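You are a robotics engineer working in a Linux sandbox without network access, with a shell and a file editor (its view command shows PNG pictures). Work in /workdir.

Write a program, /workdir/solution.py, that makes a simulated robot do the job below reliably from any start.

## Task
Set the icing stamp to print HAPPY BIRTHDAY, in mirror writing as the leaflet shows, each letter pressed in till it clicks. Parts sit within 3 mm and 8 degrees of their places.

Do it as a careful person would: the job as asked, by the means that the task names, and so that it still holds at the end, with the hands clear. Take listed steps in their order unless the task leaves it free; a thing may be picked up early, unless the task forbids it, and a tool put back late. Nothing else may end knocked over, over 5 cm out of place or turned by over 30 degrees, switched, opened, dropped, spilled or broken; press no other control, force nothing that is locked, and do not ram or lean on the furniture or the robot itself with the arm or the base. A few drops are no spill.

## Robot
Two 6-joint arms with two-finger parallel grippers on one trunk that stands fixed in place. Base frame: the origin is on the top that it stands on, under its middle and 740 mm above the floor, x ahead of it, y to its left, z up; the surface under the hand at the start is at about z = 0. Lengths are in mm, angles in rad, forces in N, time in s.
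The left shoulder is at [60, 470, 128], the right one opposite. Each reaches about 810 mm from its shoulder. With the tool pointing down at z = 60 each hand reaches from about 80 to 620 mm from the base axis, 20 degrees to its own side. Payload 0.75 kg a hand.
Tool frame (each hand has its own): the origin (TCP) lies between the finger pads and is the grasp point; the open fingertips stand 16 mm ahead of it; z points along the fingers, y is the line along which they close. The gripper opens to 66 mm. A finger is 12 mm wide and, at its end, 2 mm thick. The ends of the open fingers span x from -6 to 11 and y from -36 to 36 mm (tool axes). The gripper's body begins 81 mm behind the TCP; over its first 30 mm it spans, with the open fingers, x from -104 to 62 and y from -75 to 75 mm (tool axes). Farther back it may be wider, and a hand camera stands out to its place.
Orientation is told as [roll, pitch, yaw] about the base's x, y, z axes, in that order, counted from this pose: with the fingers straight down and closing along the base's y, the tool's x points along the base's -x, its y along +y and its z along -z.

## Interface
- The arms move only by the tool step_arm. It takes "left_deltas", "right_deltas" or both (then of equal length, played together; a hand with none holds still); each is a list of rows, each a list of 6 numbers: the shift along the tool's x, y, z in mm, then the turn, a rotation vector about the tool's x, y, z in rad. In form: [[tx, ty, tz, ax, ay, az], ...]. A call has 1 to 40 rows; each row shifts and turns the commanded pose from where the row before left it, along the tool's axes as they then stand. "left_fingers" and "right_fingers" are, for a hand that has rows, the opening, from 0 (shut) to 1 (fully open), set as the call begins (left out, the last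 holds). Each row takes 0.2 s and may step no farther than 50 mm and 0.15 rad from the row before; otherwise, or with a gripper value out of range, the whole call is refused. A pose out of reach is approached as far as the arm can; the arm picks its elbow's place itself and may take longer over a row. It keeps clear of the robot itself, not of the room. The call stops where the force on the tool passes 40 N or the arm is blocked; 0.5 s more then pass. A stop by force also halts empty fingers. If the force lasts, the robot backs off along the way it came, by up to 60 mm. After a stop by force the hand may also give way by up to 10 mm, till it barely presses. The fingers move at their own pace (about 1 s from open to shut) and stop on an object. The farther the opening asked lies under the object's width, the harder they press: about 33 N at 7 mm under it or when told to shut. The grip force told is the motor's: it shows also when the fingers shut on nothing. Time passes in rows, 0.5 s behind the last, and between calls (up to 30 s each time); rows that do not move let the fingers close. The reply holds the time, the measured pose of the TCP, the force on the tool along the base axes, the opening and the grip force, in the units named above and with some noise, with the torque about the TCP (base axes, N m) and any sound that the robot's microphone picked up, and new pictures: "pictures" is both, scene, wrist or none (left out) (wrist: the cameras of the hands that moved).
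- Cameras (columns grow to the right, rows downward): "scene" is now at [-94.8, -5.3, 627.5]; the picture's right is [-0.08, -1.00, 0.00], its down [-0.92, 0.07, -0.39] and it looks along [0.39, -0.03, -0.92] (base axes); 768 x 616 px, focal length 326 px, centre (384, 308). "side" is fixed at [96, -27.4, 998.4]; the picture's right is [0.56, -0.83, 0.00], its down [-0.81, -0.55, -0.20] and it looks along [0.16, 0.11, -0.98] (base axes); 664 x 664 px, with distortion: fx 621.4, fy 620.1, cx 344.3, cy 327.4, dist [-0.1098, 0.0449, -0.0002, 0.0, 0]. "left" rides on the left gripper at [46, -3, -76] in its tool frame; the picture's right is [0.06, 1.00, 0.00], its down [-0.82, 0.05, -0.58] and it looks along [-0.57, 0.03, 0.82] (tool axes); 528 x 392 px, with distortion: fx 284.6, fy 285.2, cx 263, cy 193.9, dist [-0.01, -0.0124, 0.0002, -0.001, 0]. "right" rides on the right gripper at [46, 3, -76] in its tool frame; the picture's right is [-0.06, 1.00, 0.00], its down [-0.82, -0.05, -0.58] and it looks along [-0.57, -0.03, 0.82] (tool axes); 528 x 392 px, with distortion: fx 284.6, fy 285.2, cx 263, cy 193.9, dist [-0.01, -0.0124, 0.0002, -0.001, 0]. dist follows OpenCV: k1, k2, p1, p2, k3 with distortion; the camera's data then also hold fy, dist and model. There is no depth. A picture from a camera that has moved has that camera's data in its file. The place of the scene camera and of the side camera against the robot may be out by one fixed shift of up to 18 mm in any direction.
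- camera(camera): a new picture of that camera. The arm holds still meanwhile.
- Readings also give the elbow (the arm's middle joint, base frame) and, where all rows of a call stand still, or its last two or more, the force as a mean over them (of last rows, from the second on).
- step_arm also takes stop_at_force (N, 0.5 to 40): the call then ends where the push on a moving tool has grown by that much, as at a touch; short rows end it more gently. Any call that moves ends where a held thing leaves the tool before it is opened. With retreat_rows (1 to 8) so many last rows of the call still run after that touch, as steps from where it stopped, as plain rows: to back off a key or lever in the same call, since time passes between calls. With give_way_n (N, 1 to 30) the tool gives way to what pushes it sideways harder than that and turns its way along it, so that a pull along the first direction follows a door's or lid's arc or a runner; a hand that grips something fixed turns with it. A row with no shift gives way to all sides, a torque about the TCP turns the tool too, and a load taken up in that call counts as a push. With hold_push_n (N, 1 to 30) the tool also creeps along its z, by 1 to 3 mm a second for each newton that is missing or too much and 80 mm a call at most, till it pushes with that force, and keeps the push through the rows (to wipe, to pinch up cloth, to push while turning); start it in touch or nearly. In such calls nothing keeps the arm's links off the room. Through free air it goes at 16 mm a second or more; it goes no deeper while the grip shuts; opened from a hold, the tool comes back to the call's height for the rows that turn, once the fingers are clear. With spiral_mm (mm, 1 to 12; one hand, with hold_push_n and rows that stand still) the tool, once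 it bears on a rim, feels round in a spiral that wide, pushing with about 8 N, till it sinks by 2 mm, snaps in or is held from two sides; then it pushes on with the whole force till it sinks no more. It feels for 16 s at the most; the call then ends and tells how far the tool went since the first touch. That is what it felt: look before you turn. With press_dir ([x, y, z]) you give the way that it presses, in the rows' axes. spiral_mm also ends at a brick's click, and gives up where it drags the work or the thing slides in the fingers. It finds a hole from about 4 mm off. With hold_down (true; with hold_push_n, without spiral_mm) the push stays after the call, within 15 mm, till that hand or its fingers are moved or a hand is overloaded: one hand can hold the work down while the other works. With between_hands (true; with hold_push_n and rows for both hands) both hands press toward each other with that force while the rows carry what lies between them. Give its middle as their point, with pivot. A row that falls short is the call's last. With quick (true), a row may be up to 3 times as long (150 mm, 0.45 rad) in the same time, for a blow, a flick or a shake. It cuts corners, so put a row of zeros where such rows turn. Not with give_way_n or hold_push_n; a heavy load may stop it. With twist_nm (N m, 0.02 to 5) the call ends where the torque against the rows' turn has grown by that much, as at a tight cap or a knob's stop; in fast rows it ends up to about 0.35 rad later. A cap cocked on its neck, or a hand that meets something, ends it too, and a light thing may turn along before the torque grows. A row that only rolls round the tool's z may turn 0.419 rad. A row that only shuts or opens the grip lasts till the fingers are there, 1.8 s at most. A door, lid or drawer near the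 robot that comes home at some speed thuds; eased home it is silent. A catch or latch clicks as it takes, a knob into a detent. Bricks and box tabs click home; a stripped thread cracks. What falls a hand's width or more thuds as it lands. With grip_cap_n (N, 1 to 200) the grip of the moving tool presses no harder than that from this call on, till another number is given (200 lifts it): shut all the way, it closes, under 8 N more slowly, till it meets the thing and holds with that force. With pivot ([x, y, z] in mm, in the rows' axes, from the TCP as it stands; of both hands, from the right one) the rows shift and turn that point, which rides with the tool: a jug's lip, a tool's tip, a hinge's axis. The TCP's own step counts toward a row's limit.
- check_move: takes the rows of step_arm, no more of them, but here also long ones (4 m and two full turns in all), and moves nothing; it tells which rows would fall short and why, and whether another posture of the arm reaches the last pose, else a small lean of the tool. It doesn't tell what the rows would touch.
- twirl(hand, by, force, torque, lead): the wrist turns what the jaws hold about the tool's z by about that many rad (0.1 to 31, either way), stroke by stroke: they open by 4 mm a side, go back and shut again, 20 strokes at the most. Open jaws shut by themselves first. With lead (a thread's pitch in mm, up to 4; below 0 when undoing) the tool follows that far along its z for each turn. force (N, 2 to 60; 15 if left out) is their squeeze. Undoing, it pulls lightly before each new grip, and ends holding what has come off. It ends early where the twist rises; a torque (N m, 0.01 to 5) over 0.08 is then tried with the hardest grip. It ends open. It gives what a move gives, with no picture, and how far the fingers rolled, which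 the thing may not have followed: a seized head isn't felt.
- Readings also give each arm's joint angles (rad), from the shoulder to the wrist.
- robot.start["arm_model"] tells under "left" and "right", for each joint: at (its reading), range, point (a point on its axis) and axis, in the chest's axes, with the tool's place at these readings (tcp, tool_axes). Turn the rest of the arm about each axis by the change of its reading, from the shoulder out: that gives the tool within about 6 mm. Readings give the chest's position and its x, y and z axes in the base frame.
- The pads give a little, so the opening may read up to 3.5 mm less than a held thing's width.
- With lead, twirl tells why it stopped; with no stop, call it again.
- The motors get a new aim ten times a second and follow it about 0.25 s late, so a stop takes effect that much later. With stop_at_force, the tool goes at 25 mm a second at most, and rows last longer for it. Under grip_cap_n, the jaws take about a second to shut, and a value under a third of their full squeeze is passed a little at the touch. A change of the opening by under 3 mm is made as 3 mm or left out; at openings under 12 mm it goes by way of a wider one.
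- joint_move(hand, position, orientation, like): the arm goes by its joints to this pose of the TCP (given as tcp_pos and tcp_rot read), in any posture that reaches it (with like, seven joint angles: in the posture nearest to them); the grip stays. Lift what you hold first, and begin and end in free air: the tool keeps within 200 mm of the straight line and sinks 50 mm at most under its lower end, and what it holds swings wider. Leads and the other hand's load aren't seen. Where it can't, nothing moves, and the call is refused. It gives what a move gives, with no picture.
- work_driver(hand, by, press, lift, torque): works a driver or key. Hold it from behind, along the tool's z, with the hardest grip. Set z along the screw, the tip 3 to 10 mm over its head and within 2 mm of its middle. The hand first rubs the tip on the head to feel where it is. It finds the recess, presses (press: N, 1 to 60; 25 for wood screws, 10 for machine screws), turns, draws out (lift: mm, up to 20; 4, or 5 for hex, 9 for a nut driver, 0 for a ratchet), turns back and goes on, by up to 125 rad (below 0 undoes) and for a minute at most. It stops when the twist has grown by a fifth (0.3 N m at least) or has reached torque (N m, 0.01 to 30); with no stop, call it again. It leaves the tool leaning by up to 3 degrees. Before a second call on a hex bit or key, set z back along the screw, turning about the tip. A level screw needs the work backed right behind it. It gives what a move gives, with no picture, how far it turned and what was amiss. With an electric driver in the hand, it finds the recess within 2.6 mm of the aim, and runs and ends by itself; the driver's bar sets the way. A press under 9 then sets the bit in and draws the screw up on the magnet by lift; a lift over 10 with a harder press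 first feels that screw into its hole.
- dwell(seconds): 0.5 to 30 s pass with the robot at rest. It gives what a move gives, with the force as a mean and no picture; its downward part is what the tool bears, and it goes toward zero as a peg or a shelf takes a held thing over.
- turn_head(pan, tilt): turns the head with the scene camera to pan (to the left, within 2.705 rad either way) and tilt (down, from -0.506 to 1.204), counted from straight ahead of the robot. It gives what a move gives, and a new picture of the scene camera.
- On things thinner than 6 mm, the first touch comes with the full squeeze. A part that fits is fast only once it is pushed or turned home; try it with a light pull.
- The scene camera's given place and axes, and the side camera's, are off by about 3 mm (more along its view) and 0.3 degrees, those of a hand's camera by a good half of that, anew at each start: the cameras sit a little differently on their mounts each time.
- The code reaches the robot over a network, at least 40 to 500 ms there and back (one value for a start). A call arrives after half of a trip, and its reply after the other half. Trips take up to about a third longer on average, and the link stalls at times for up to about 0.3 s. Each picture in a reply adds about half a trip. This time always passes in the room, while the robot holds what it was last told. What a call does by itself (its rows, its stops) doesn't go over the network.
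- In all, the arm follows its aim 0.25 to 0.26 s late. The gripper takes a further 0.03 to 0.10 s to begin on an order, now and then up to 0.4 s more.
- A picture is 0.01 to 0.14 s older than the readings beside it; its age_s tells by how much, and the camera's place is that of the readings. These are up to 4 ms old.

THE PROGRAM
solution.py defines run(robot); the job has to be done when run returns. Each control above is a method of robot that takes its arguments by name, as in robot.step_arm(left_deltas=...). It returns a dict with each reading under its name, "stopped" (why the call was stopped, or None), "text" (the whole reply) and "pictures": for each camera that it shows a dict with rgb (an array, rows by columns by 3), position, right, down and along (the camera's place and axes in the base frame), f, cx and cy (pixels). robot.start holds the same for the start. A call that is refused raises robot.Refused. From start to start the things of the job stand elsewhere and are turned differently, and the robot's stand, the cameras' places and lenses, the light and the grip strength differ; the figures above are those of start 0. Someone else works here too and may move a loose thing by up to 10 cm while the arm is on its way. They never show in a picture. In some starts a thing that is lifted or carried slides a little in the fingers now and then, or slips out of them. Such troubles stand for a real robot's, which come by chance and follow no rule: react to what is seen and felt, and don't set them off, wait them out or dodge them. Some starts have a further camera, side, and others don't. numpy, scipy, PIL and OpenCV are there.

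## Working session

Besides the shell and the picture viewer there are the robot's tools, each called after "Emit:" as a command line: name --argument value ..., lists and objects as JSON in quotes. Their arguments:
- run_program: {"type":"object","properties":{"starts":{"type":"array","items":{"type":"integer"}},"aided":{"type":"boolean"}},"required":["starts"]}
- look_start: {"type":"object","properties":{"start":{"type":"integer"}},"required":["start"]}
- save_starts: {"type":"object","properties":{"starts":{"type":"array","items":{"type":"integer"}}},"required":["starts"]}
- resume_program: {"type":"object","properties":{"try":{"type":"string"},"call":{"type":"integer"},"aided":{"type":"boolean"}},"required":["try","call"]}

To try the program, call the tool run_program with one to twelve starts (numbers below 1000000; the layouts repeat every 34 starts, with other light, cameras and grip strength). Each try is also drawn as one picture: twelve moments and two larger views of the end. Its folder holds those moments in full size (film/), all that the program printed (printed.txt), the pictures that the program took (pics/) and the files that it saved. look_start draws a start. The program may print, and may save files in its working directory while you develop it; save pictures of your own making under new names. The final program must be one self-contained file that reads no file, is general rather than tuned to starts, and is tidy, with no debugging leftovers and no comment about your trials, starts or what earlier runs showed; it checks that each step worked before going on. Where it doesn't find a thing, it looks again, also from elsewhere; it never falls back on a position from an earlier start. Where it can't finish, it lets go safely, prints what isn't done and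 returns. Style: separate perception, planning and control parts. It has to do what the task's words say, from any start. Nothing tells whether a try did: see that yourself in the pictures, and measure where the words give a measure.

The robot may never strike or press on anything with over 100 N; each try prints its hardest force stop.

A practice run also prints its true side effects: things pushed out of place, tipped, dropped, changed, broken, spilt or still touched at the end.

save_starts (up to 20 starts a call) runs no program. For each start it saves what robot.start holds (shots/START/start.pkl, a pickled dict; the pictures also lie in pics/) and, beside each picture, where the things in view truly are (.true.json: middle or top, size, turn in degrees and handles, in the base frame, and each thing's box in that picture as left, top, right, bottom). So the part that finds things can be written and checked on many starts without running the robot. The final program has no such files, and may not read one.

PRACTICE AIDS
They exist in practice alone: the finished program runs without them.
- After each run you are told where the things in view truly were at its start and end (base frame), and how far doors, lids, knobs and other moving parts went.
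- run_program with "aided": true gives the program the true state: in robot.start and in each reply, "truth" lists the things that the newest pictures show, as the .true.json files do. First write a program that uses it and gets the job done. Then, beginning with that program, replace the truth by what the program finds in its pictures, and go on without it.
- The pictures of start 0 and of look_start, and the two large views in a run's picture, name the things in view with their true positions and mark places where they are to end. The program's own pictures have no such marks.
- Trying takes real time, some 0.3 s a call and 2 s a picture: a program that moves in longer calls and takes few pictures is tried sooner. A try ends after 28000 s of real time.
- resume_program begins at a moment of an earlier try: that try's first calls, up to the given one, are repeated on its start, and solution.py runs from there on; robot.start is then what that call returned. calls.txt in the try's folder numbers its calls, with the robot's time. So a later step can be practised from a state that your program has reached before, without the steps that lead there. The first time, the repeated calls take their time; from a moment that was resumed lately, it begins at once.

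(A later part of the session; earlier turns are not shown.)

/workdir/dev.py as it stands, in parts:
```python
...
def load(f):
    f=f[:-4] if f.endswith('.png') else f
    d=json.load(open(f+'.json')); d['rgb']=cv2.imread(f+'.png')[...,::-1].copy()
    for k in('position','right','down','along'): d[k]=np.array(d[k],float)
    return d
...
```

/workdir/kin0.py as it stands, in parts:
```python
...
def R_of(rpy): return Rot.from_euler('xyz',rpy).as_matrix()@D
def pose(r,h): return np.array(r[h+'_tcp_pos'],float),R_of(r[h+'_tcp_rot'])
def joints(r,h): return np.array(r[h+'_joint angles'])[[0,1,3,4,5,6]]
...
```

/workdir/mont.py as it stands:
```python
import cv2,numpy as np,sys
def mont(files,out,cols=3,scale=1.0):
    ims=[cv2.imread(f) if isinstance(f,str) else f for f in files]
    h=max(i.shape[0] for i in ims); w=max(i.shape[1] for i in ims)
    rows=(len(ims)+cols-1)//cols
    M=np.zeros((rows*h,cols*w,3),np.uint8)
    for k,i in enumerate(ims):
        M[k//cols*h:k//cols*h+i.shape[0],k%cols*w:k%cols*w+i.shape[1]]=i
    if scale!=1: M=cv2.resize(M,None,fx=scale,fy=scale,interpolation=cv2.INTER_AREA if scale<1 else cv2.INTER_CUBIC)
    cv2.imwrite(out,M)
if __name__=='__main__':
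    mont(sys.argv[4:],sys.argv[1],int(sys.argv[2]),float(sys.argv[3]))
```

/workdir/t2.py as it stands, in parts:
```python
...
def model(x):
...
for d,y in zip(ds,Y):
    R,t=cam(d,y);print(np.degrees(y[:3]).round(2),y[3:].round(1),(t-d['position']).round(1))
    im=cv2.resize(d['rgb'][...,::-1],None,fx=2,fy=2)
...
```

```bash
cd /workdir; cat > src/a_head.py <<'E'
"""Sets an icing stamp to print HAPPY BIRTHDAY.

Loose letter tiles are found in the pictures, stood upright, read, and pressed
into their sockets in the order of the leaflet. The file has four parts:
geometry and models, perception, planning, control.
"""
from dataclasses import dataclass, field
from functools import cached_property
from itertools import product

import cv2
import numpy as np
from scipy.optimize import least_squares
from scipy.spatial.transform import Rotation

# =============================================================================
# Geometry and models (mm, rad; a pose is a 4 x 4 matrix)
# =============================================================================
X, Y, Z = np.eye(3)
DEG = np.pi / 180


def frame(rotation=np.eye(3), origin=(0, 0, 0)):
    pose = np.eye(4)
    pose[:3, :3], pose[:3, 3] = rotation, origin
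    return pose


def inverse(pose):
    return frame(pose[:3, :3].T, -pose[:3, 3] @ pose[:3, :3])


def apply(pose, points):
    return np.asarray(points) @ pose[:3, :3].T + pose[:3, 3]


def shifted(pose, shift):
    return frame(pose[:3, :3], pose[:3, 3] + shift)


def rot_x(angle):
    c, s = np.cos(angle), np.sin(angle)
    return np.array([[1, 0, 0], [0, c, -s], [0, s, c]])


def rot_y(angle):
    c, s = np.cos(angle), np.sin(angle)
    return np.array([[c, 0, s], [0, 1, 0], [-s, 0, c]])


def rot_z(angle):
    c, s = np.cos(angle), np.sin(angle)
    return np.array([[c, -s, 0], [s, c, 0], [0, 0, 1]])


def from_rotvec(vector):
    return cv2.Rodrigues(np.array(vector, float))[0]


def to_rotvec(rotation):
    return Rotation.from_matrix(rotation).as_rotvec()


def difference(pose, reference):
    """Turn and shift that take `reference` to `pose`, along the outer axes."""
    return np.r_[to_rotvec(pose[:3, :3] @ reference[:3, :3].T), pose[:3, 3] - reference[:3, 3]]


def distance(a, b):
    return float(np.linalg.norm(a[:3, 3] - b[:3, 3]))


def heading(vector):
    return float(np.arctan2(vector[1], vector[0]))


def wrap(angle):
    return (angle + np.pi) % (2 * np.pi) - np.pi


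def unit(vectors):
    return vectors / (np.linalg.norm(vectors, axis=-1, keepdims=True) + 1e-9)


# The stamp's frame lies on the table under its middle, y toward the short row.
# Seen from above, the text runs from +x to -x: mirror writing.
ROWS = (("HAPPY", 24.0), ("BIRTHDAY", -24.0))
TEXT = "".join(word for word, _ in ROWS)
SOCKETS = np.array([[((len(word) - 1) / 2 - i) * 23.0, y] for word, y in ROWS for i in range(len(word))])
MOUTH = np.array([9.05, 10.75])
RIM = 33.0
FLOOR = 25.0
STAMP_HALF = np.array([102.0, 46.0])
PLATE_HALF = np.array([96.0, 40.0])

# A tile's frame lies in the middle of its body, the letter on +z, its head toward +y.
TILE_HALF = np.array([8.0, 10.0, 10.0])
TILE_ROUND = 0.6
LETTER_HALF = np.array([6.3, 8.6])
LETTER_HEIGHT = 2.4

# Tool frame: the middle of the fingers' ends, and the outline of an open finger.
TIP = np.array([4.0, 0.0, 16.0])
TIP_HALF_WIDTH = 5.1
FULL_OPENING = 66.0
FINGER_OUTLINE = np.array([[12.1, 40.3, 0], [9.1, 32.9, 16], [-1.1, 32.8, 16], [-8.2, 35.0, 0]])
TOOL_DOWN = np.diag([-1.0, 1.0, -1.0])


E
cat > src/b_percep.py <<'E'
# =============================================================================
# Perception
# =============================================================================
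def sample(image, pixels):
    """Bilinear values of an image at an array of pixels; zero outside of it."""
    shape = pixels.shape[:-1]
    grid = pixels.reshape(-1, shape[-1], 2).astype(np.float32)
    values = cv2.remap(image, grid, None, cv2.INTER_LINEAR, borderMode=cv2.BORDER_CONSTANT, borderValue=0)
    return values.reshape(shape + image.shape[2:])


def blur(image, sigma):
    return cv2.GaussianBlur(image, (0, 0), sigma)


def ground_grid(xs, ys, z):
    """Points of a level plane; rows follow ys and columns xs."""
    x, y = np.meshgrid(xs, ys)
    return np.stack([x, y, np.full(x.shape, float(z))], -1)


def stated_camera_pose(picture):
    u, _, vt = np.linalg.svd(np.column_stack([picture["right"], picture["down"], picture["along"]]))
    return frame(u @ vt, picture["position"])


class View:
    """A picture with its lens, the camera's pose and the colour maps made from it."""

    def __init__(self, picture, pose):
        self.rgb = blur(np.asarray(picture["rgb"], np.float32), 0.6)
        self.pose = pose
        self.focal = np.array([picture["f"], picture.get("fy", picture["f"])], float)
        self.centre = np.array([picture["cx"], picture["cy"]], float)
        self.dist = np.array(picture.get("dist", [0] * 5), float)

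    def project(self, points):
        local = (np.asarray(points) - self.pose[:3, 3]) @ self.pose[:3, :3]
        depth = np.maximum(local[..., 2], 1e-3)
        x, y = local[..., 0] / depth, local[..., 1] / depth
        r2 = np.minimum(x * x + y * y, 2.5)
        k1, k2, p1, p2, k3 = self.dist
        gain = 1 + r2 * (k1 + r2 * (k2 + r2 * k3))
        bent = [x * gain + 2 * p1 * x * y + p2 * (r2 + 2 * x * x), y * gain + 2 * p2 * x * y + p1 * (r2 + 2 * y * y)]
        return np.stack(bent, -1) * self.focal + self.centre

    def rays(self, pixels):
        matrix = np.array([[self.focal[0], 0, self.centre[0]], [0, self.focal[1], self.centre[1]], [0, 0, 1]])
        flat = cv2.undistortPoints(np.asarray(pixels, float).reshape(-1, 1, 2), matrix, self.dist)[:, 0]
        return unit(np.c_[flat, np.ones(len(flat))] @ self.pose[:3, :3].T)

    def on_level(self, pixels, z):
        rays = self.rays(pixels)
        return self.pose[:3, 3] + rays * ((z - self.pose[2, 3]) / rays[:, 2])[:, None]

    def scale_at(self, point):
        """Pixels to the millimetre at a point."""
        return self.focal[0] / max((point - self.pose[:3, 3]) @ self.pose[:3, 2], 1.0)

    def shows(self, points):
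        """Which points fall into the picture and are not behind a dark part of the robot."""
        return sample(self.lit, self.project(np.atleast_2d(points))) > 0.5

    @cached_property
    def white(self):
        return float(np.percentile(self.rgb[::4, ::4].max(2), 95))

    @cached_property
    def redness(self):
        return (self.rgb[..., 0] - self.rgb[..., 1]) / (self.rgb[..., 0] + self.rgb[..., 1] + 30)

    @cached_property
    def lit(self):
        return ((self.rgb.max(2) > 0.36 * self.white) | (self.redness > 0.17)).astype(np.float32)

    @cached_property
    def pink(self):
        return ((self.redness > 0.115) & (self.rgb[..., 2] > 0.92 * self.rgb[..., 1])).astype(np.float32)

    @cached_property
    def tones(self):
        """Brightness and two colour differences, weighted so that equal steps count alike."""
        mix = np.array([[0.33, 0.34, 0.33], [1.1, 0.0, -1.1], [0.4, -0.4, 0.0]], np.float32)
        return cv2.transform(self.rgb, mix) / np.float32(self.white)


# ---- Fitting a model's edges to a picture -----------------------------------
@dataclass
class Edges:
    """Points on a model's edges, with `response(view, pixels)` peaking where a profile crosses such an edge."""
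    points: np.ndarray
    tangents: np.ndarray
    response: object


@dataclass
class Fit:
    pose: np.ndarray
    matched: int
    expected: int
    covariance: np.ndarray

    @property
    def share(self):
        return self.matched / max(self.expected, 1)


PROFILE_STEP = 0.5


def slope(profiles):
    return np.gradient(profiles, PROFILE_STEP, axis=1)


def any_step(view, pixels):
    inside = sample(np.ones(view.rgb.shape[:2], np.float32), pixels).min(1, keepdims=True) > 0.99
    return np.linalg.norm(slope(sample(view.tones, pixels)), axis=2) * inside / 0.02


def step_to_bright(view, pixels):
    return slope(sample(view.tones, pixels)[..., 0]) / 0.05


def step_to_rim(view, pixels):
    green = sample(view.rgb, pixels)[..., 1]
    on_plate = sample(view.pink, pixels).min(1, keepdims=True) > 0.5
    return slope(green) / (green.mean(1, keepdims=True) + 10) * on_plate / 0.035


def edge_pixels(view, pose, edges):
    """Where the edge points fall in the picture, and the normals there (to the right of each tangent)."""
    pixels = view.project(apply(pose, edges.points))
    along = unit(view.project(apply(pose, edges.points + 0.3 * edges.tangents)) - pixels)
    return pixels, np.c_[-along[:, 1], along[:, 0]]


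def snap(view, pose, edges, radius):
    """The nearest strong edge across each model point: its pixel, the normal and a weight."""
    pixels, normals = edge_pixels(view, pose, edges)
    offsets = np.arange(-radius - PROFILE_STEP, radius + 1.5 * PROFILE_STEP, PROFILE_STEP)
    value = edges.response(view, pixels[:, None] + offsets[:, None] * normals[:, None])
    left, middle, right = value[:, :-2], value[:, 1:-1], value[:, 2:]
    peaks = np.where((middle >= left) & (middle > right) & (middle > 0.6), middle, 0)
    merit = peaks / (peaks + 2) * np.exp(-0.5 * (offsets[1:-1] / radius) ** 2)
    best = (np.arange(len(pixels)), merit.argmax(1))
    curve = np.minimum(left[best] - 2 * middle[best] + right[best], -1e-6)
    fine = np.clip(0.5 * (left[best] - right[best]) / curve, -0.5, 0.5)
    found = pixels + (offsets[1:-1][best[1]] + fine * PROFILE_STEP)[:, None] * normals
    return found, normals, peaks[best] / (peaks[best] + 1)


def fit_pose(view, start, model, spread, radii):
    """Moves a pose till the edges of `model(pose)` lie on the picture's.

    `spread` is how far the pose may be from `start`: three turns, three shifts.
    """
    pose, prior = start, np.diag(np.asarray(spread, float) ** -2)
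    for radius in radii:
        groups = model(pose)
        points = np.vstack([edges.points for edges in groups])
        found, normals, trust = map(np.concatenate, zip(*(snap(view, pose, edges, radius) for edges in groups)))
        for _ in range(3):
            world = apply(pose, points)
            pixels = view.project(world)
            miss = ((found - pixels) * normals).sum(1)
            pull = np.stack([((view.project(world + 0.01 * axis) - pixels) * normals).sum(1) * 100
                             for axis in (X, Y, Z)], 1)
            jacobian = np.c_[np.cross(world - pose[:3, 3], pull), pull]
            weight = trust / (1 + (miss / (0.3 * radius)) ** 2) / 0.4 ** 2
            information = jacobian.T @ (jacobian * weight[:, None]) + prior
            step = np.linalg.solve(information, jacobian.T @ (weight * miss) - prior @ difference(pose, start))
            pose = frame(from_rotvec(step[:3]) @ pose[:3, :3], pose[:3, 3] + step[3:])
    hit = (trust > 0) & (abs(miss) < 0.9)
    return Fit(pose, int(hit.sum()), int((hit | view.shows(world)).sum()), np.linalg.inv(information))


def line_edges(lines, count, response, inset=0.14):
    lines = np.asarray(lines, float)
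    fractions = np.linspace(inset, 1 - inset, count)[None, :, None]
    span = (lines[:, 1] - lines[:, 0])[:, None]
    points = lines[:, :1] + fractions * span
    return Edges(points.reshape(-1, 3), np.repeat(unit(span[:, 0]), count, 0), response)


def best_shift(view, pose, groups, reach):
    """The shift in the picture, up to `reach` pixels, at which the edges respond most, and that response."""
    offsets = np.arange(-reach, reach + 1.0)
    shifts = np.stack(np.meshgrid(offsets, offsets), -1).reshape(-1, 2)
    total, count = np.zeros(len(shifts)), 0
    for edges in groups:
        pixels, normals = edge_pixels(view, pose, edges)
        extent = int(1.42 * reach) + 2
        steps = np.arange(-extent, extent + PROFILE_STEP, PROFILE_STEP)
        value = np.maximum(edges.response(view, pixels[:, None] + steps[:, None] * normals[:, None]), 0)
        index = np.rint((normals @ shifts.T + extent) / PROFILE_STEP).astype(int)
        total += np.take_along_axis(value / (value + 2), index, 1).sum(0)
        count += len(pixels)
    return shifts[total.argmax()], total.max() / count


def slid(view, pose, shift):
    """A pose moved across the line of sight by a shift in pixels."""
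    origin = pose[:3, 3]
    ray = view.rays(view.project(origin) + shift)[0]
    return frame(pose[:3, :3], view.pose[:3, 3] + ray * np.linalg.norm(origin - view.pose[:3, 3]))


# ---- The fingers ------------------------------------------------------------
def fit_fingers(view):
    """Pose of the open fingers in a view whose camera pose is given in the tool frame."""
    one = list(zip(FINGER_OUTLINE[:-1], FINGER_OUTLINE[1:]))
    other = [(b * [1, -1, 1], a * [1, -1, 1]) for a, b in one]
    groups = [line_edges(one + other, 10, step_to_bright, 0.2)]
    start = slid(view, frame(), best_shift(view, frame(), groups, 14)[0])
    return fit_pose(view, start, lambda _: groups, [0.002] * 3 + [4] * 3, (6, 4, 3, 2))


# ---- The stamp --------------------------------------------------------------
def mouth_edges(sockets):
    corners = MOUTH * np.array([[-1, -1], [1, -1], [1, 1], [-1, 1], [-1, -1]])
    lines = [[(*(centre + a), RIM), (*(centre + b), RIM)] for centre in sockets for a, b in zip(corners, corners[1:])]
    return line_edges(lines, 5, step_to_rim)


def stamp_pattern(yaw):
    """Bright rims with dark insides, and the plate, as seen from above at one pixel a millimetre."""
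    span = np.arange(-110.0, 111.0)
    local = ground_grid(span, span, 0) @ rot_z(yaw)
    outside = np.min([(abs(local[..., :2] - centre) - MOUTH).max(2) for centre in SOCKETS], 0)
    rims = ((outside > 0) & (outside < 2.5)).astype(np.float32) - ((outside < 0) & (outside > -3))
    return rims, (abs(local[..., :2]) < PLATE_HALF).all(2).astype(np.float32)


def search_stamp(view, centre, yaws, reach, rises=(0,)):
    """The level pose near `centre` at which the stamp's pattern matches best, and its score (1 is perfect)."""
    span = np.arange(-110.0 - reach, 111.0 + reach)
    patterns = [stamp_pattern(yaw) for yaw in yaws]
    best = (-np.inf, None)
    for rise in rises:
        pixels = view.project(ground_grid(centre[0] + span, centre[1] + span, RIM + rise))
        pink, green = sample(view.pink, pixels), np.log(sample(view.rgb, pixels)[..., 1] + 10)
        core = (cv2.erode(pink, np.ones((3, 3))) > 0.9).astype(np.float32)
        relief = np.clip((green - blur(green * core, 3) / (blur(core, 3) + 1e-3)) / 0.08, -1, 1) * core
        colour = pink - (1 - pink) * sample(view.lit, pixels)
        for yaw, (rims, plate) in zip(yaws, patterns):
            match = cv2.matchTemplate(relief, rims, cv2.TM_CCORR) + 0.4 * cv2.matchTemplate(colour, plate, cv2.TM_CCORR)
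            _, peak, _, (column, row) = cv2.minMaxLoc(match / (abs(rims).sum() + 0.4 * plate.sum()))
            if peak > best[0]:
                best = (peak, frame(rot_z(yaw), (centre[0] + column - reach, centre[1] + row - reach, rise)))
    return best


def find_stamp(view):
    """The stamp anywhere on the table, or None."""
    xs, ys = np.arange(-60.0, 640.0, 2), np.arange(-300.0, 640.0, 2)
    pink = sample(view.pink, view.project(ground_grid(xs, ys, RIM))) > 0.5
    count, labels, stats, _ = cv2.connectedComponentsWithStats(pink.astype(np.uint8))
    best = (0.35, None)
    for label in range(1, count):
        if not 5000 < 4 * stats[label, cv2.CC_STAT_AREA] < 30000:
            continue
        rows, columns = np.nonzero(labels == label)
        centre, (long, short), angle = cv2.minAreaRect(np.c_[xs[columns], ys[rows]].astype(np.float32))
        yaw = angle * DEG + (np.pi / 2 if long < short else 0)
        yaws = [yaw + half + turn * DEG for half in (0, np.pi) for turn in np.arange(-4, 4.1, 1)]
        best = max(best, search_stamp(view, centre, yaws, 20, (-14, 0, 14)), key=lambda found: found[0])
    return best[1]


def fit_stamp(view, guess, spread, radii, empty=None):
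    """Fits the mouths of the (empty) sockets; the pose turns about the middle of the rims."""
    edges = mouth_edges(SOCKETS if empty is None else SOCKETS[empty])
    edges.points[:, 2] -= RIM
    fit = fit_pose(view, guess @ frame(origin=RIM * Z), lambda _: [edges], spread, radii)
    fit.pose = fit.pose @ frame(origin=-RIM * Z)
    return fit


# ---- Tiles ------------------------------------------------------------------
def tile_edges(view, pose, half=TILE_HALF, count=7):
    """The edges of a rounded box that the camera can see."""
    eye = apply(inverse(pose), view.pose[:3, 3])
    core = half - TILE_ROUND
    lines = []
    for along, first, second in ((0, 1, 2), (1, 2, 0), (2, 0, 1)):
        for signs in product((-1, 1), repeat=2):
            normals = np.eye(3)[[first, second]] * np.array(signs)[:, None]
            middle = normals.sum(0) * core
            facing = normals @ unit(eye - middle)
            if facing.max() < 0.1:
                continue
            outward = unit(normals.sum(0))
            if facing.min() < 0.1:
                outward = unit(np.cross(eye - middle, np.eye(3)[along]))
                outward *= np.sign(outward @ normals[facing.argmin()])
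            reach = np.eye(3)[along] * half
            lines.append([middle + TILE_ROUND * outward + side * reach for side in (-1, 1)])
    return line_edges(lines, count, any_step)


def hits_box(eye, rays, low, high):
    """Distance along each ray to a box, infinite where it misses."""
    a, b = (low - eye) / (rays + 1e-9), (high - eye) / (rays + 1e-9)
    enter, leave = np.minimum(a, b).max(-1), np.maximum(a, b).min(-1)
    return np.where(enter < leave, enter, np.inf)


def letter_evidence(view, poses):
    """For each pose of one tile, how well the red in the picture agrees with where its letter would show."""
    centre = poses[0][:3, 3]
    span = np.arange(-21, 21.1, 0.5) * view.scale_at(centre)
    pixels = view.project(centre) + np.stack(np.meshgrid(span, span), -1)
    red = np.clip((sample(view.redness, pixels).ravel() - 0.1) / 0.12, 0, 1)
    rays = view.rays(pixels)
    scores = []
    for pose in poses:
        eye, local = apply(inverse(pose), view.pose[:3, 3]), rays @ pose[:3, :3]
        body = hits_box(eye, local, -TILE_HALF, TILE_HALF)
        low, high = np.r_[-LETTER_HALF, TILE_HALF[2]], np.r_[LETTER_HALF, TILE_HALF[2] + LETTER_HEIGHT]
        shown = hits_box(eye, local, low, high) < body
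        near = hits_box(eye, local, low - [1, 1, 0], high + 1) < body + 1
        scores.append(0.25 * (red[near].sum() - 0.2 * max(shown.sum() - 4 * red[near].sum(), 0)))
    return np.array(scores)


def rest_height(rotation):
    """Height of a tile's middle over the surface that it rests on."""
    return float(abs(rotation[2]) @ TILE_HALF + (LETTER_HEIGHT if rotation[2, 2] < -0.9 else 0))


ON_SIDE = rot_y(np.pi / 2)
UPRIGHT = np.eye(3)
SAME_BOX = [rot_x(quarter * np.pi / 2) for quarter in range(4)]


@dataclass
class Sighting:
    """A tile as fitted in one picture; `sure` tells that the side of the letter is known."""
    pose: np.ndarray
    share: float
    contrast: float
    sure: bool


def fit_resting_tile(view, near, reach=8.0, level=0.0, slack=3.0):
    """The tile that rests within `reach` of a point, or None."""
    pixels = int(np.ceil((reach + 3) * view.scale_at(near)))
    trials = []
    for rest, yaws in ((ON_SIDE, np.arange(0, 90, 6)), (UPRIGHT, np.arange(0, 180, 6))):
        guesses = []
        for yaw in yaws * DEG:
            pose = frame(rot_z(yaw) @ rest, (near[0], near[1], level + rest_height(rest)))
            shift, response = best_shift(view, pose, [tile_edges(view, pose, count=5)], pixels)
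            origin = view.on_level(view.project(pose[:3, 3]) + shift, pose[2, 3])[0]
            guesses.append((response, frame(pose[:3, :3], origin)))
        trials += [pose for _, pose in sorted(guesses, key=lambda guess: -guess[0])[:2]]
    best = None
    for pose in trials:
        fit = fit_pose(view, pose, lambda p: [tile_edges(view, p)], [DEG, DEG, 0.2, 9, 9, slack], (3, 2.5, 2, 1.5))
        contrast = best_shift(view, fit.pose, [tile_edges(view, fit.pose)], 0)[1]
        merit = contrast + 0.5 * fit.share - 0.02 * ((fit.pose[2, 3] - pose[2, 3]) / slack) ** 2
        if best is None or merit > best[0]:
            best = (merit, fit, contrast)
    _, fit, contrast = best
    if fit.share < 0.6 or contrast < 0.3 or fit.matched < 20:
        return None
    poses = [fit.pose @ frame(turn) for turn in SAME_BOX]
    scores = letter_evidence(view, poses)
    first, second = np.argsort(-scores)[:2]
    return Sighting(poses[first], fit.share, contrast, bool(scores[first] - scores[second] > 2.5))


E
cat > lib.py <<'E'
import glob as _g
for _f in sorted(_g.glob('/workdir/src/*.py')): exec(compile(open(_f).read(),_f,'exec'))
import pickle,json,glob,sys,time
from mont import mont
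np.set_printoptions(linewidth=200,suppress=True,precision=2)
def tool_of(r,h): return frame(Rotation.from_euler('xyz',r[h+'_tcp_rot']).as_matrix()@TOOL_DOWN,r[h+'_tcp_pos'])
def draw_tile(v,pose,size=22,out=160,txt='',im=None,edges=None):
    c=v.project(pose[:3,3]);s=out/(2*size*v.scale_at(pose[:3,3]))
    M=np.array([[s,0,out/2-s*c[0]],[0,s,out/2-s*c[1]]]);im=cv2.warpAffine(v.rgb[...,::-1].astype(np.uint8),M,(out,out),flags=cv2.INTER_CUBIC)
    f=lambda P:((v.project(apply(pose,P))-c)*s+out/2).round().astype(int)
    for e in edges or [tile_edges(v,pose)]:
        for p in f(e.points): cv2.circle(im,tuple(map(int,p)),1,(0,200,0),-1)
    a,b=f(np.array([[0,0,10],[0,0,18.]]));cv2.line(im,tuple(map(int,a)),tuple(map(int,b)),(255,0,0),1)
    cv2.putText(im,txt,(2,12),0,.42,(0,0,0),1);return im
E
cat > t6.py <<'E'
exec(open('lib.py').read())
o=[]
for s in range(34):
    st=pickle.load(open(f'shots/{s}/start.pkl','rb'))
    for h in('left','right'):
        p=st['pictures'][h];v=View(p,inverse(tool_of(st,h))@stated_camera_pose(p));f=fit_fingers(v);o.append([*f.pose[:3,3],f.matched])
    t0=time.time();p=st['pictures']['scene'];v=View(p,stated_camera_pose(p));S=find_stamp(v)
    t=[t for t in json.load(open(f'shots/{s}/pics/000_scene.true.json'))['things'] if t['name']=='icing stamp'][0]
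    print(s,None if S is None else (S[:3,3]-[*t['centre'][:2],0],round(wrap(heading(S[:3,0])-t['yaw']*DEG)/DEG,1)),round(time.time()-t0,1),np.array(o[-2:]).ravel())
o=np.array(o);print(o.mean(0),o.std(0))
E
python3 t6.py
```

```text
0 (array([-10.,  -9.,   0.]), 0.0) 0.9 [-1.79 -0.55 -0.29 60.   -2.43  0.89  4.93 60.  ]
1 (array([ 11.57,  16.88, -14.  ]), 0.3) 0.9 [-0.03 -2.62 -0.51 60.    0.33  0.51  1.26 60.  ]
2 (array([  2.4 ,  -4.32, -14.  ]), -0.0) 0.9 [ 0.99 -1.51 -0.98 60.    0.36  3.25 -1.09 60.  ]
3 (array([ -4.16,  -9.82, -14.  ]), -0.0) 0.9 [-0.    0.   -0.37 60.    2.66  1.83  0.47 60.  ]
4 (array([5.06, 5.82, 0.  ]), 0.4) 0.9 [ 0.07 -1.52  0.02 60.   -0.66  0.04  2.24 58.  ]
5 (array([10.63, -6.72,  0.  ]), 0.2) 0.9 [ 0.03 -0.73 -2.43 60.   -0.14 -0.84  2.89 60.  ]
6 (array([ 22.19,   5.41, -14.  ]), 0.2) 0.9 [ 0.58 -0.16 -2.93 60.    0.47  0.27 -1.97 60.  ]
7 (array([-5.66, 11.92,  0.  ]), -0.0) 0.9 [ 3.03 -1.73 -1.2  40.    0.21  1.09  1.04 60.  ]
8 (array([  4.83,  -8.44, -14.  ]), 0.1) 0.9 [-0.4  -0.53 -1.71 60.    0.   -0.9   3.65 60.  ]
9 (array([ 15.87,   6.73, -14.  ]), -0.2) 0.9 [-1.36  1.47  2.51 50.    1.58 -0.22  0.35 60.  ]
10 (array([ 2.52, 16.82,  0.  ]), 0.4) 0.9 [ 0.39 -1.76  0.58 60.   -1.58 -0.44  1.18 60.  ]
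11 (array([-1., 15.,  0.]), -1.0) 0.9 [-4.34  0.45  3.11 60.   -3.77  1.61  2.74 60.  ]
12 (array([3.49, 6.72, 0.  ]), 0.1) 0.9 [ 1.04 -1.    0.63 60.   -2.49 -1.4   1.18 60.  ]
13 (array([-3.82, -7.43,  0.  ]), 0.3) 0.9 [-1.84  0.8   0.55 60.    0.7   1.88 -1.16 59.  ]
14 (array([ -1.73, -13.35, -14.  ]), 0.3) 0.9 [ 2.47 -1.62 -0.74 60.    0.92 -0.53  1.7  60.  ]
15 (array([  0.6,   7.8, -14. ]), 0.6) 0.8 [-0.35 -1.27  0.45 60.   -0.19  0.14 -1.97 59.  ]
16 (array([ 16.71,   2.84, -14.  ]), -0.6) 0.9 [-0.41 -0.75  1.13 60.   -0.09 -2.58  2.15 60.  ]
17 (array([  3.07, -15.17,   0.  ]), -0.8) 0.9 [ 0.6   2.03  0.59 60.    1.8  -0.79  0.03 60.  ]
18 (array([  5.26,   3.99, -14.  ]), 0.8) 0.9 [ 2.12 -0.05 -4.23 60.   -0.65  0.34  0.46 60.  ]
19 (array([  7.8 ,  -2.26, -14.  ]), 0.1) 0.9 [-0.32  0.49 -1.19 60.   -3.53 -1.71  6.04 60.  ]
20 (array([  2.95,  -0.89, -14.  ]), 0.8) 0.9 [ 1.33 -0.64 -1.92 59.   -1.09 -1.25  3.58 60.  ]
21 (array([3.84, 7.67, 0.  ]), 0.8) 0.9 [ 0.65  1.65  0.23 60.   -2.53  1.3   1.83 57.  ]
22 (array([-9.05,  0.9 ,  0.  ]), -0.1) 0.9 [-1.48 -2.38  1.13 60.    1.42  1.17  1.54 58.  ]
23 (array([ -8.,   1., -14.]), 0.0) 0.9 [-0.79  0.74  3.11 60.   -0.18  3.49  1.29 60.  ]
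24 (array([ 13.3 ,  13.59, -14.  ]), -0.1) 0.9 [ 2.1  -1.03 -1.42 60.   -2.02 -0.82 -0.14 60.  ]
25 (array([ 14.,  -7., -14.]), 0.0) 0.9 [-0.59  1.32 -2.81 60.    1.51  0.62 -0.98 60.  ]
26 (array([3.82, 8.71, 0.  ]), 0.2) 0.9 [-3.39 -0.89  1.6  60.   -1.29 -1.48  1.13 60.  ]
27 (array([-13.64,   5.58,   0.  ]), -0.0) 0.9 [-0.33 -0.65  0.96 60.    1.87 -0.13 -0.61 60.  ]
28 (array([7.76, 8.44, 0.  ]), -0.6) 0.9 [ 1.64 -0.25  0.82 60.    2.24  0.91 -0.46 60.  ]
29 (array([9.61, 1.51, 0.  ]), 0.0) 0.9 [-0.12  0.38  0.53 60.   -1.09 -2.33  2.16 60.  ]
30 (array([  7.96,   8.24, -14.  ]), -0.0) 0.9 [ 2.32  0.79 -2.39 60.   -0.73  1.22  0.46 60.  ]
31 (array([ 15.12,   0.1 , -14.  ]), -0.3) 0.9 [-0.01  0.86 -2.13 60.   -2.46 -0.73  1.44 60.  ]
32 (array([ 15.,  11., -14.]), 0.0) 0.9 [-1.35 -1.1  -0.79 60.   -2.39  0.78  2.79 59.  ]
33 (array([ 11.15,   3.46, -14.  ]), -0.0) 0.9 [ 1.64 -0.49 -0.42 60.   -0.43 -1.39 -0.12 60.  ]
[-0.17 -0.12  0.43 59.4 ] [1.62 1.3  1.89 2.7 ]
```

```bash
cd /workdir && ls && ls src runs && cat src/a_head.py
```

```text
c1.py
c2.py
cams0.pkl
crop.py
dev.py
kin0.py
lib.py
mont.py
pics
runs
s1.py
s2.py
shots
solution.py
src
start0
t1.py
t2.py
t3.py
t4.py
t5.py
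t6.py
truths.py
v
runs:
002_start1
004_start0
005_start0
005_start10
005_start29
005_start3
006_start0
006_start10

src:
a_head.py
b_percep.py
"""Sets an icing stamp to print HAPPY BIRTHDAY.

Loose letter tiles are found in the pictures, stood upright, read, and pressed
into their sockets in the order of the leaflet. The file has four parts:
geometry and models, perception, planning, control.
"""
from dataclasses import dataclass, field
from functools import cached_property
from itertools import product

import cv2
import numpy as np
from scipy.optimize import least_squares
from scipy.spatial.transform import Rotation

# =============================================================================
# Geometry and models (mm, rad; a pose is a 4 x 4 matrix)
# =============================================================================
X, Y, Z = np.eye(3)
DEG = np.pi / 180


def frame(rotation=np.eye(3), origin=(0, 0, 0)):
    pose = np.eye(4)
    pose[:3, :3], pose[:3, 3] = rotation, origin
    return pose


def inverse(pose):
    return frame(pose[:3, :3].T, -pose[:3, 3] @ pose[:3, :3])


def apply(pose, points):
    return np.asarray(points) @ pose[:3, :3].T + pose[:3, 3]


def shifted(pose, shift):
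    return frame(pose[:3, :3], pose[:3, 3] + shift)


def rot_x(angle):
    c, s = np.cos(angle), np.sin(angle)
    return np.array([[1, 0, 0], [0, c, -s], [0, s, c]])


def rot_y(angle):
    c, s = np.cos(angle), np.sin(angle)
    return np.array([[c, 0, s], [0, 1, 0], [-s, 0, c]])


def rot_z(angle):
    c, s = np.cos(angle), np.sin(angle)
    return np.array([[c, -s, 0], [s, c, 0], [0, 0, 1]])


def from_rotvec(vector):
    return cv2.Rodrigues(np.array(vector, float))[0]


def to_rotvec(rotation):
    return Rotation.from_matrix(rotation).as_rotvec()


def difference(pose, reference):
    """Turn and shift that take `reference` to `pose`, along the outer axes."""
    return np.r_[to_rotvec(pose[:3, :3] @ reference[:3, :3].T), pose[:3, 3] - reference[:3, 3]]


def distance(a, b):
    return float(np.linalg.norm(a[:3, 3] - b[:3, 3]))


def heading(vector):
    return float(np.arctan2(vector[1], vector[0]))


def wrap(angle):
    return (angle + np.pi) % (2 * np.pi) - np.pi


def unit(vectors):
    return vectors / (np.linalg.norm(vectors, axis=-1, keepdims=True) + 1e-9)


# The stamp's frame lies on the table under its middle, y toward the short row.
# Seen from above, the text runs from +x to -x: mirror writing.
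ROWS = (("HAPPY", 24.0), ("BIRTHDAY", -24.0))
TEXT = "".join(word for word, _ in ROWS)
SOCKETS = np.array([[((len(word) - 1) / 2 - i) * 23.0, y] for word, y in ROWS for i in range(len(word))])
MOUTH = np.array([9.05, 10.75])
RIM = 33.0
FLOOR = 25.0
STAMP_HALF = np.array([102.0, 46.0])
PLATE_HALF = np.array([96.0, 40.0])

# A tile's frame lies in the middle of its body, the letter on +z, its head toward +y.
TILE_HALF = np.array([8.0, 10.0, 10.0])
TILE_ROUND = 0.6
LETTER_HALF = np.array([6.3, 8.6])
LETTER_HEIGHT = 2.4

# Tool frame: the middle of the fingers' ends, and the outline of an open finger.
TIP = np.array([4.0, 0.0, 16.0])
TIP_HALF_WIDTH = 5.1
FULL_OPENING = 66.0
FINGER_OUTLINE = np.array([[12.1, 40.3, 0], [9.1, 32.9, 16], [-1.1, 32.8, 16], [-8.2, 35.0, 0]])
TOOL_DOWN = np.diag([-1.0, 1.0, -1.0])
```

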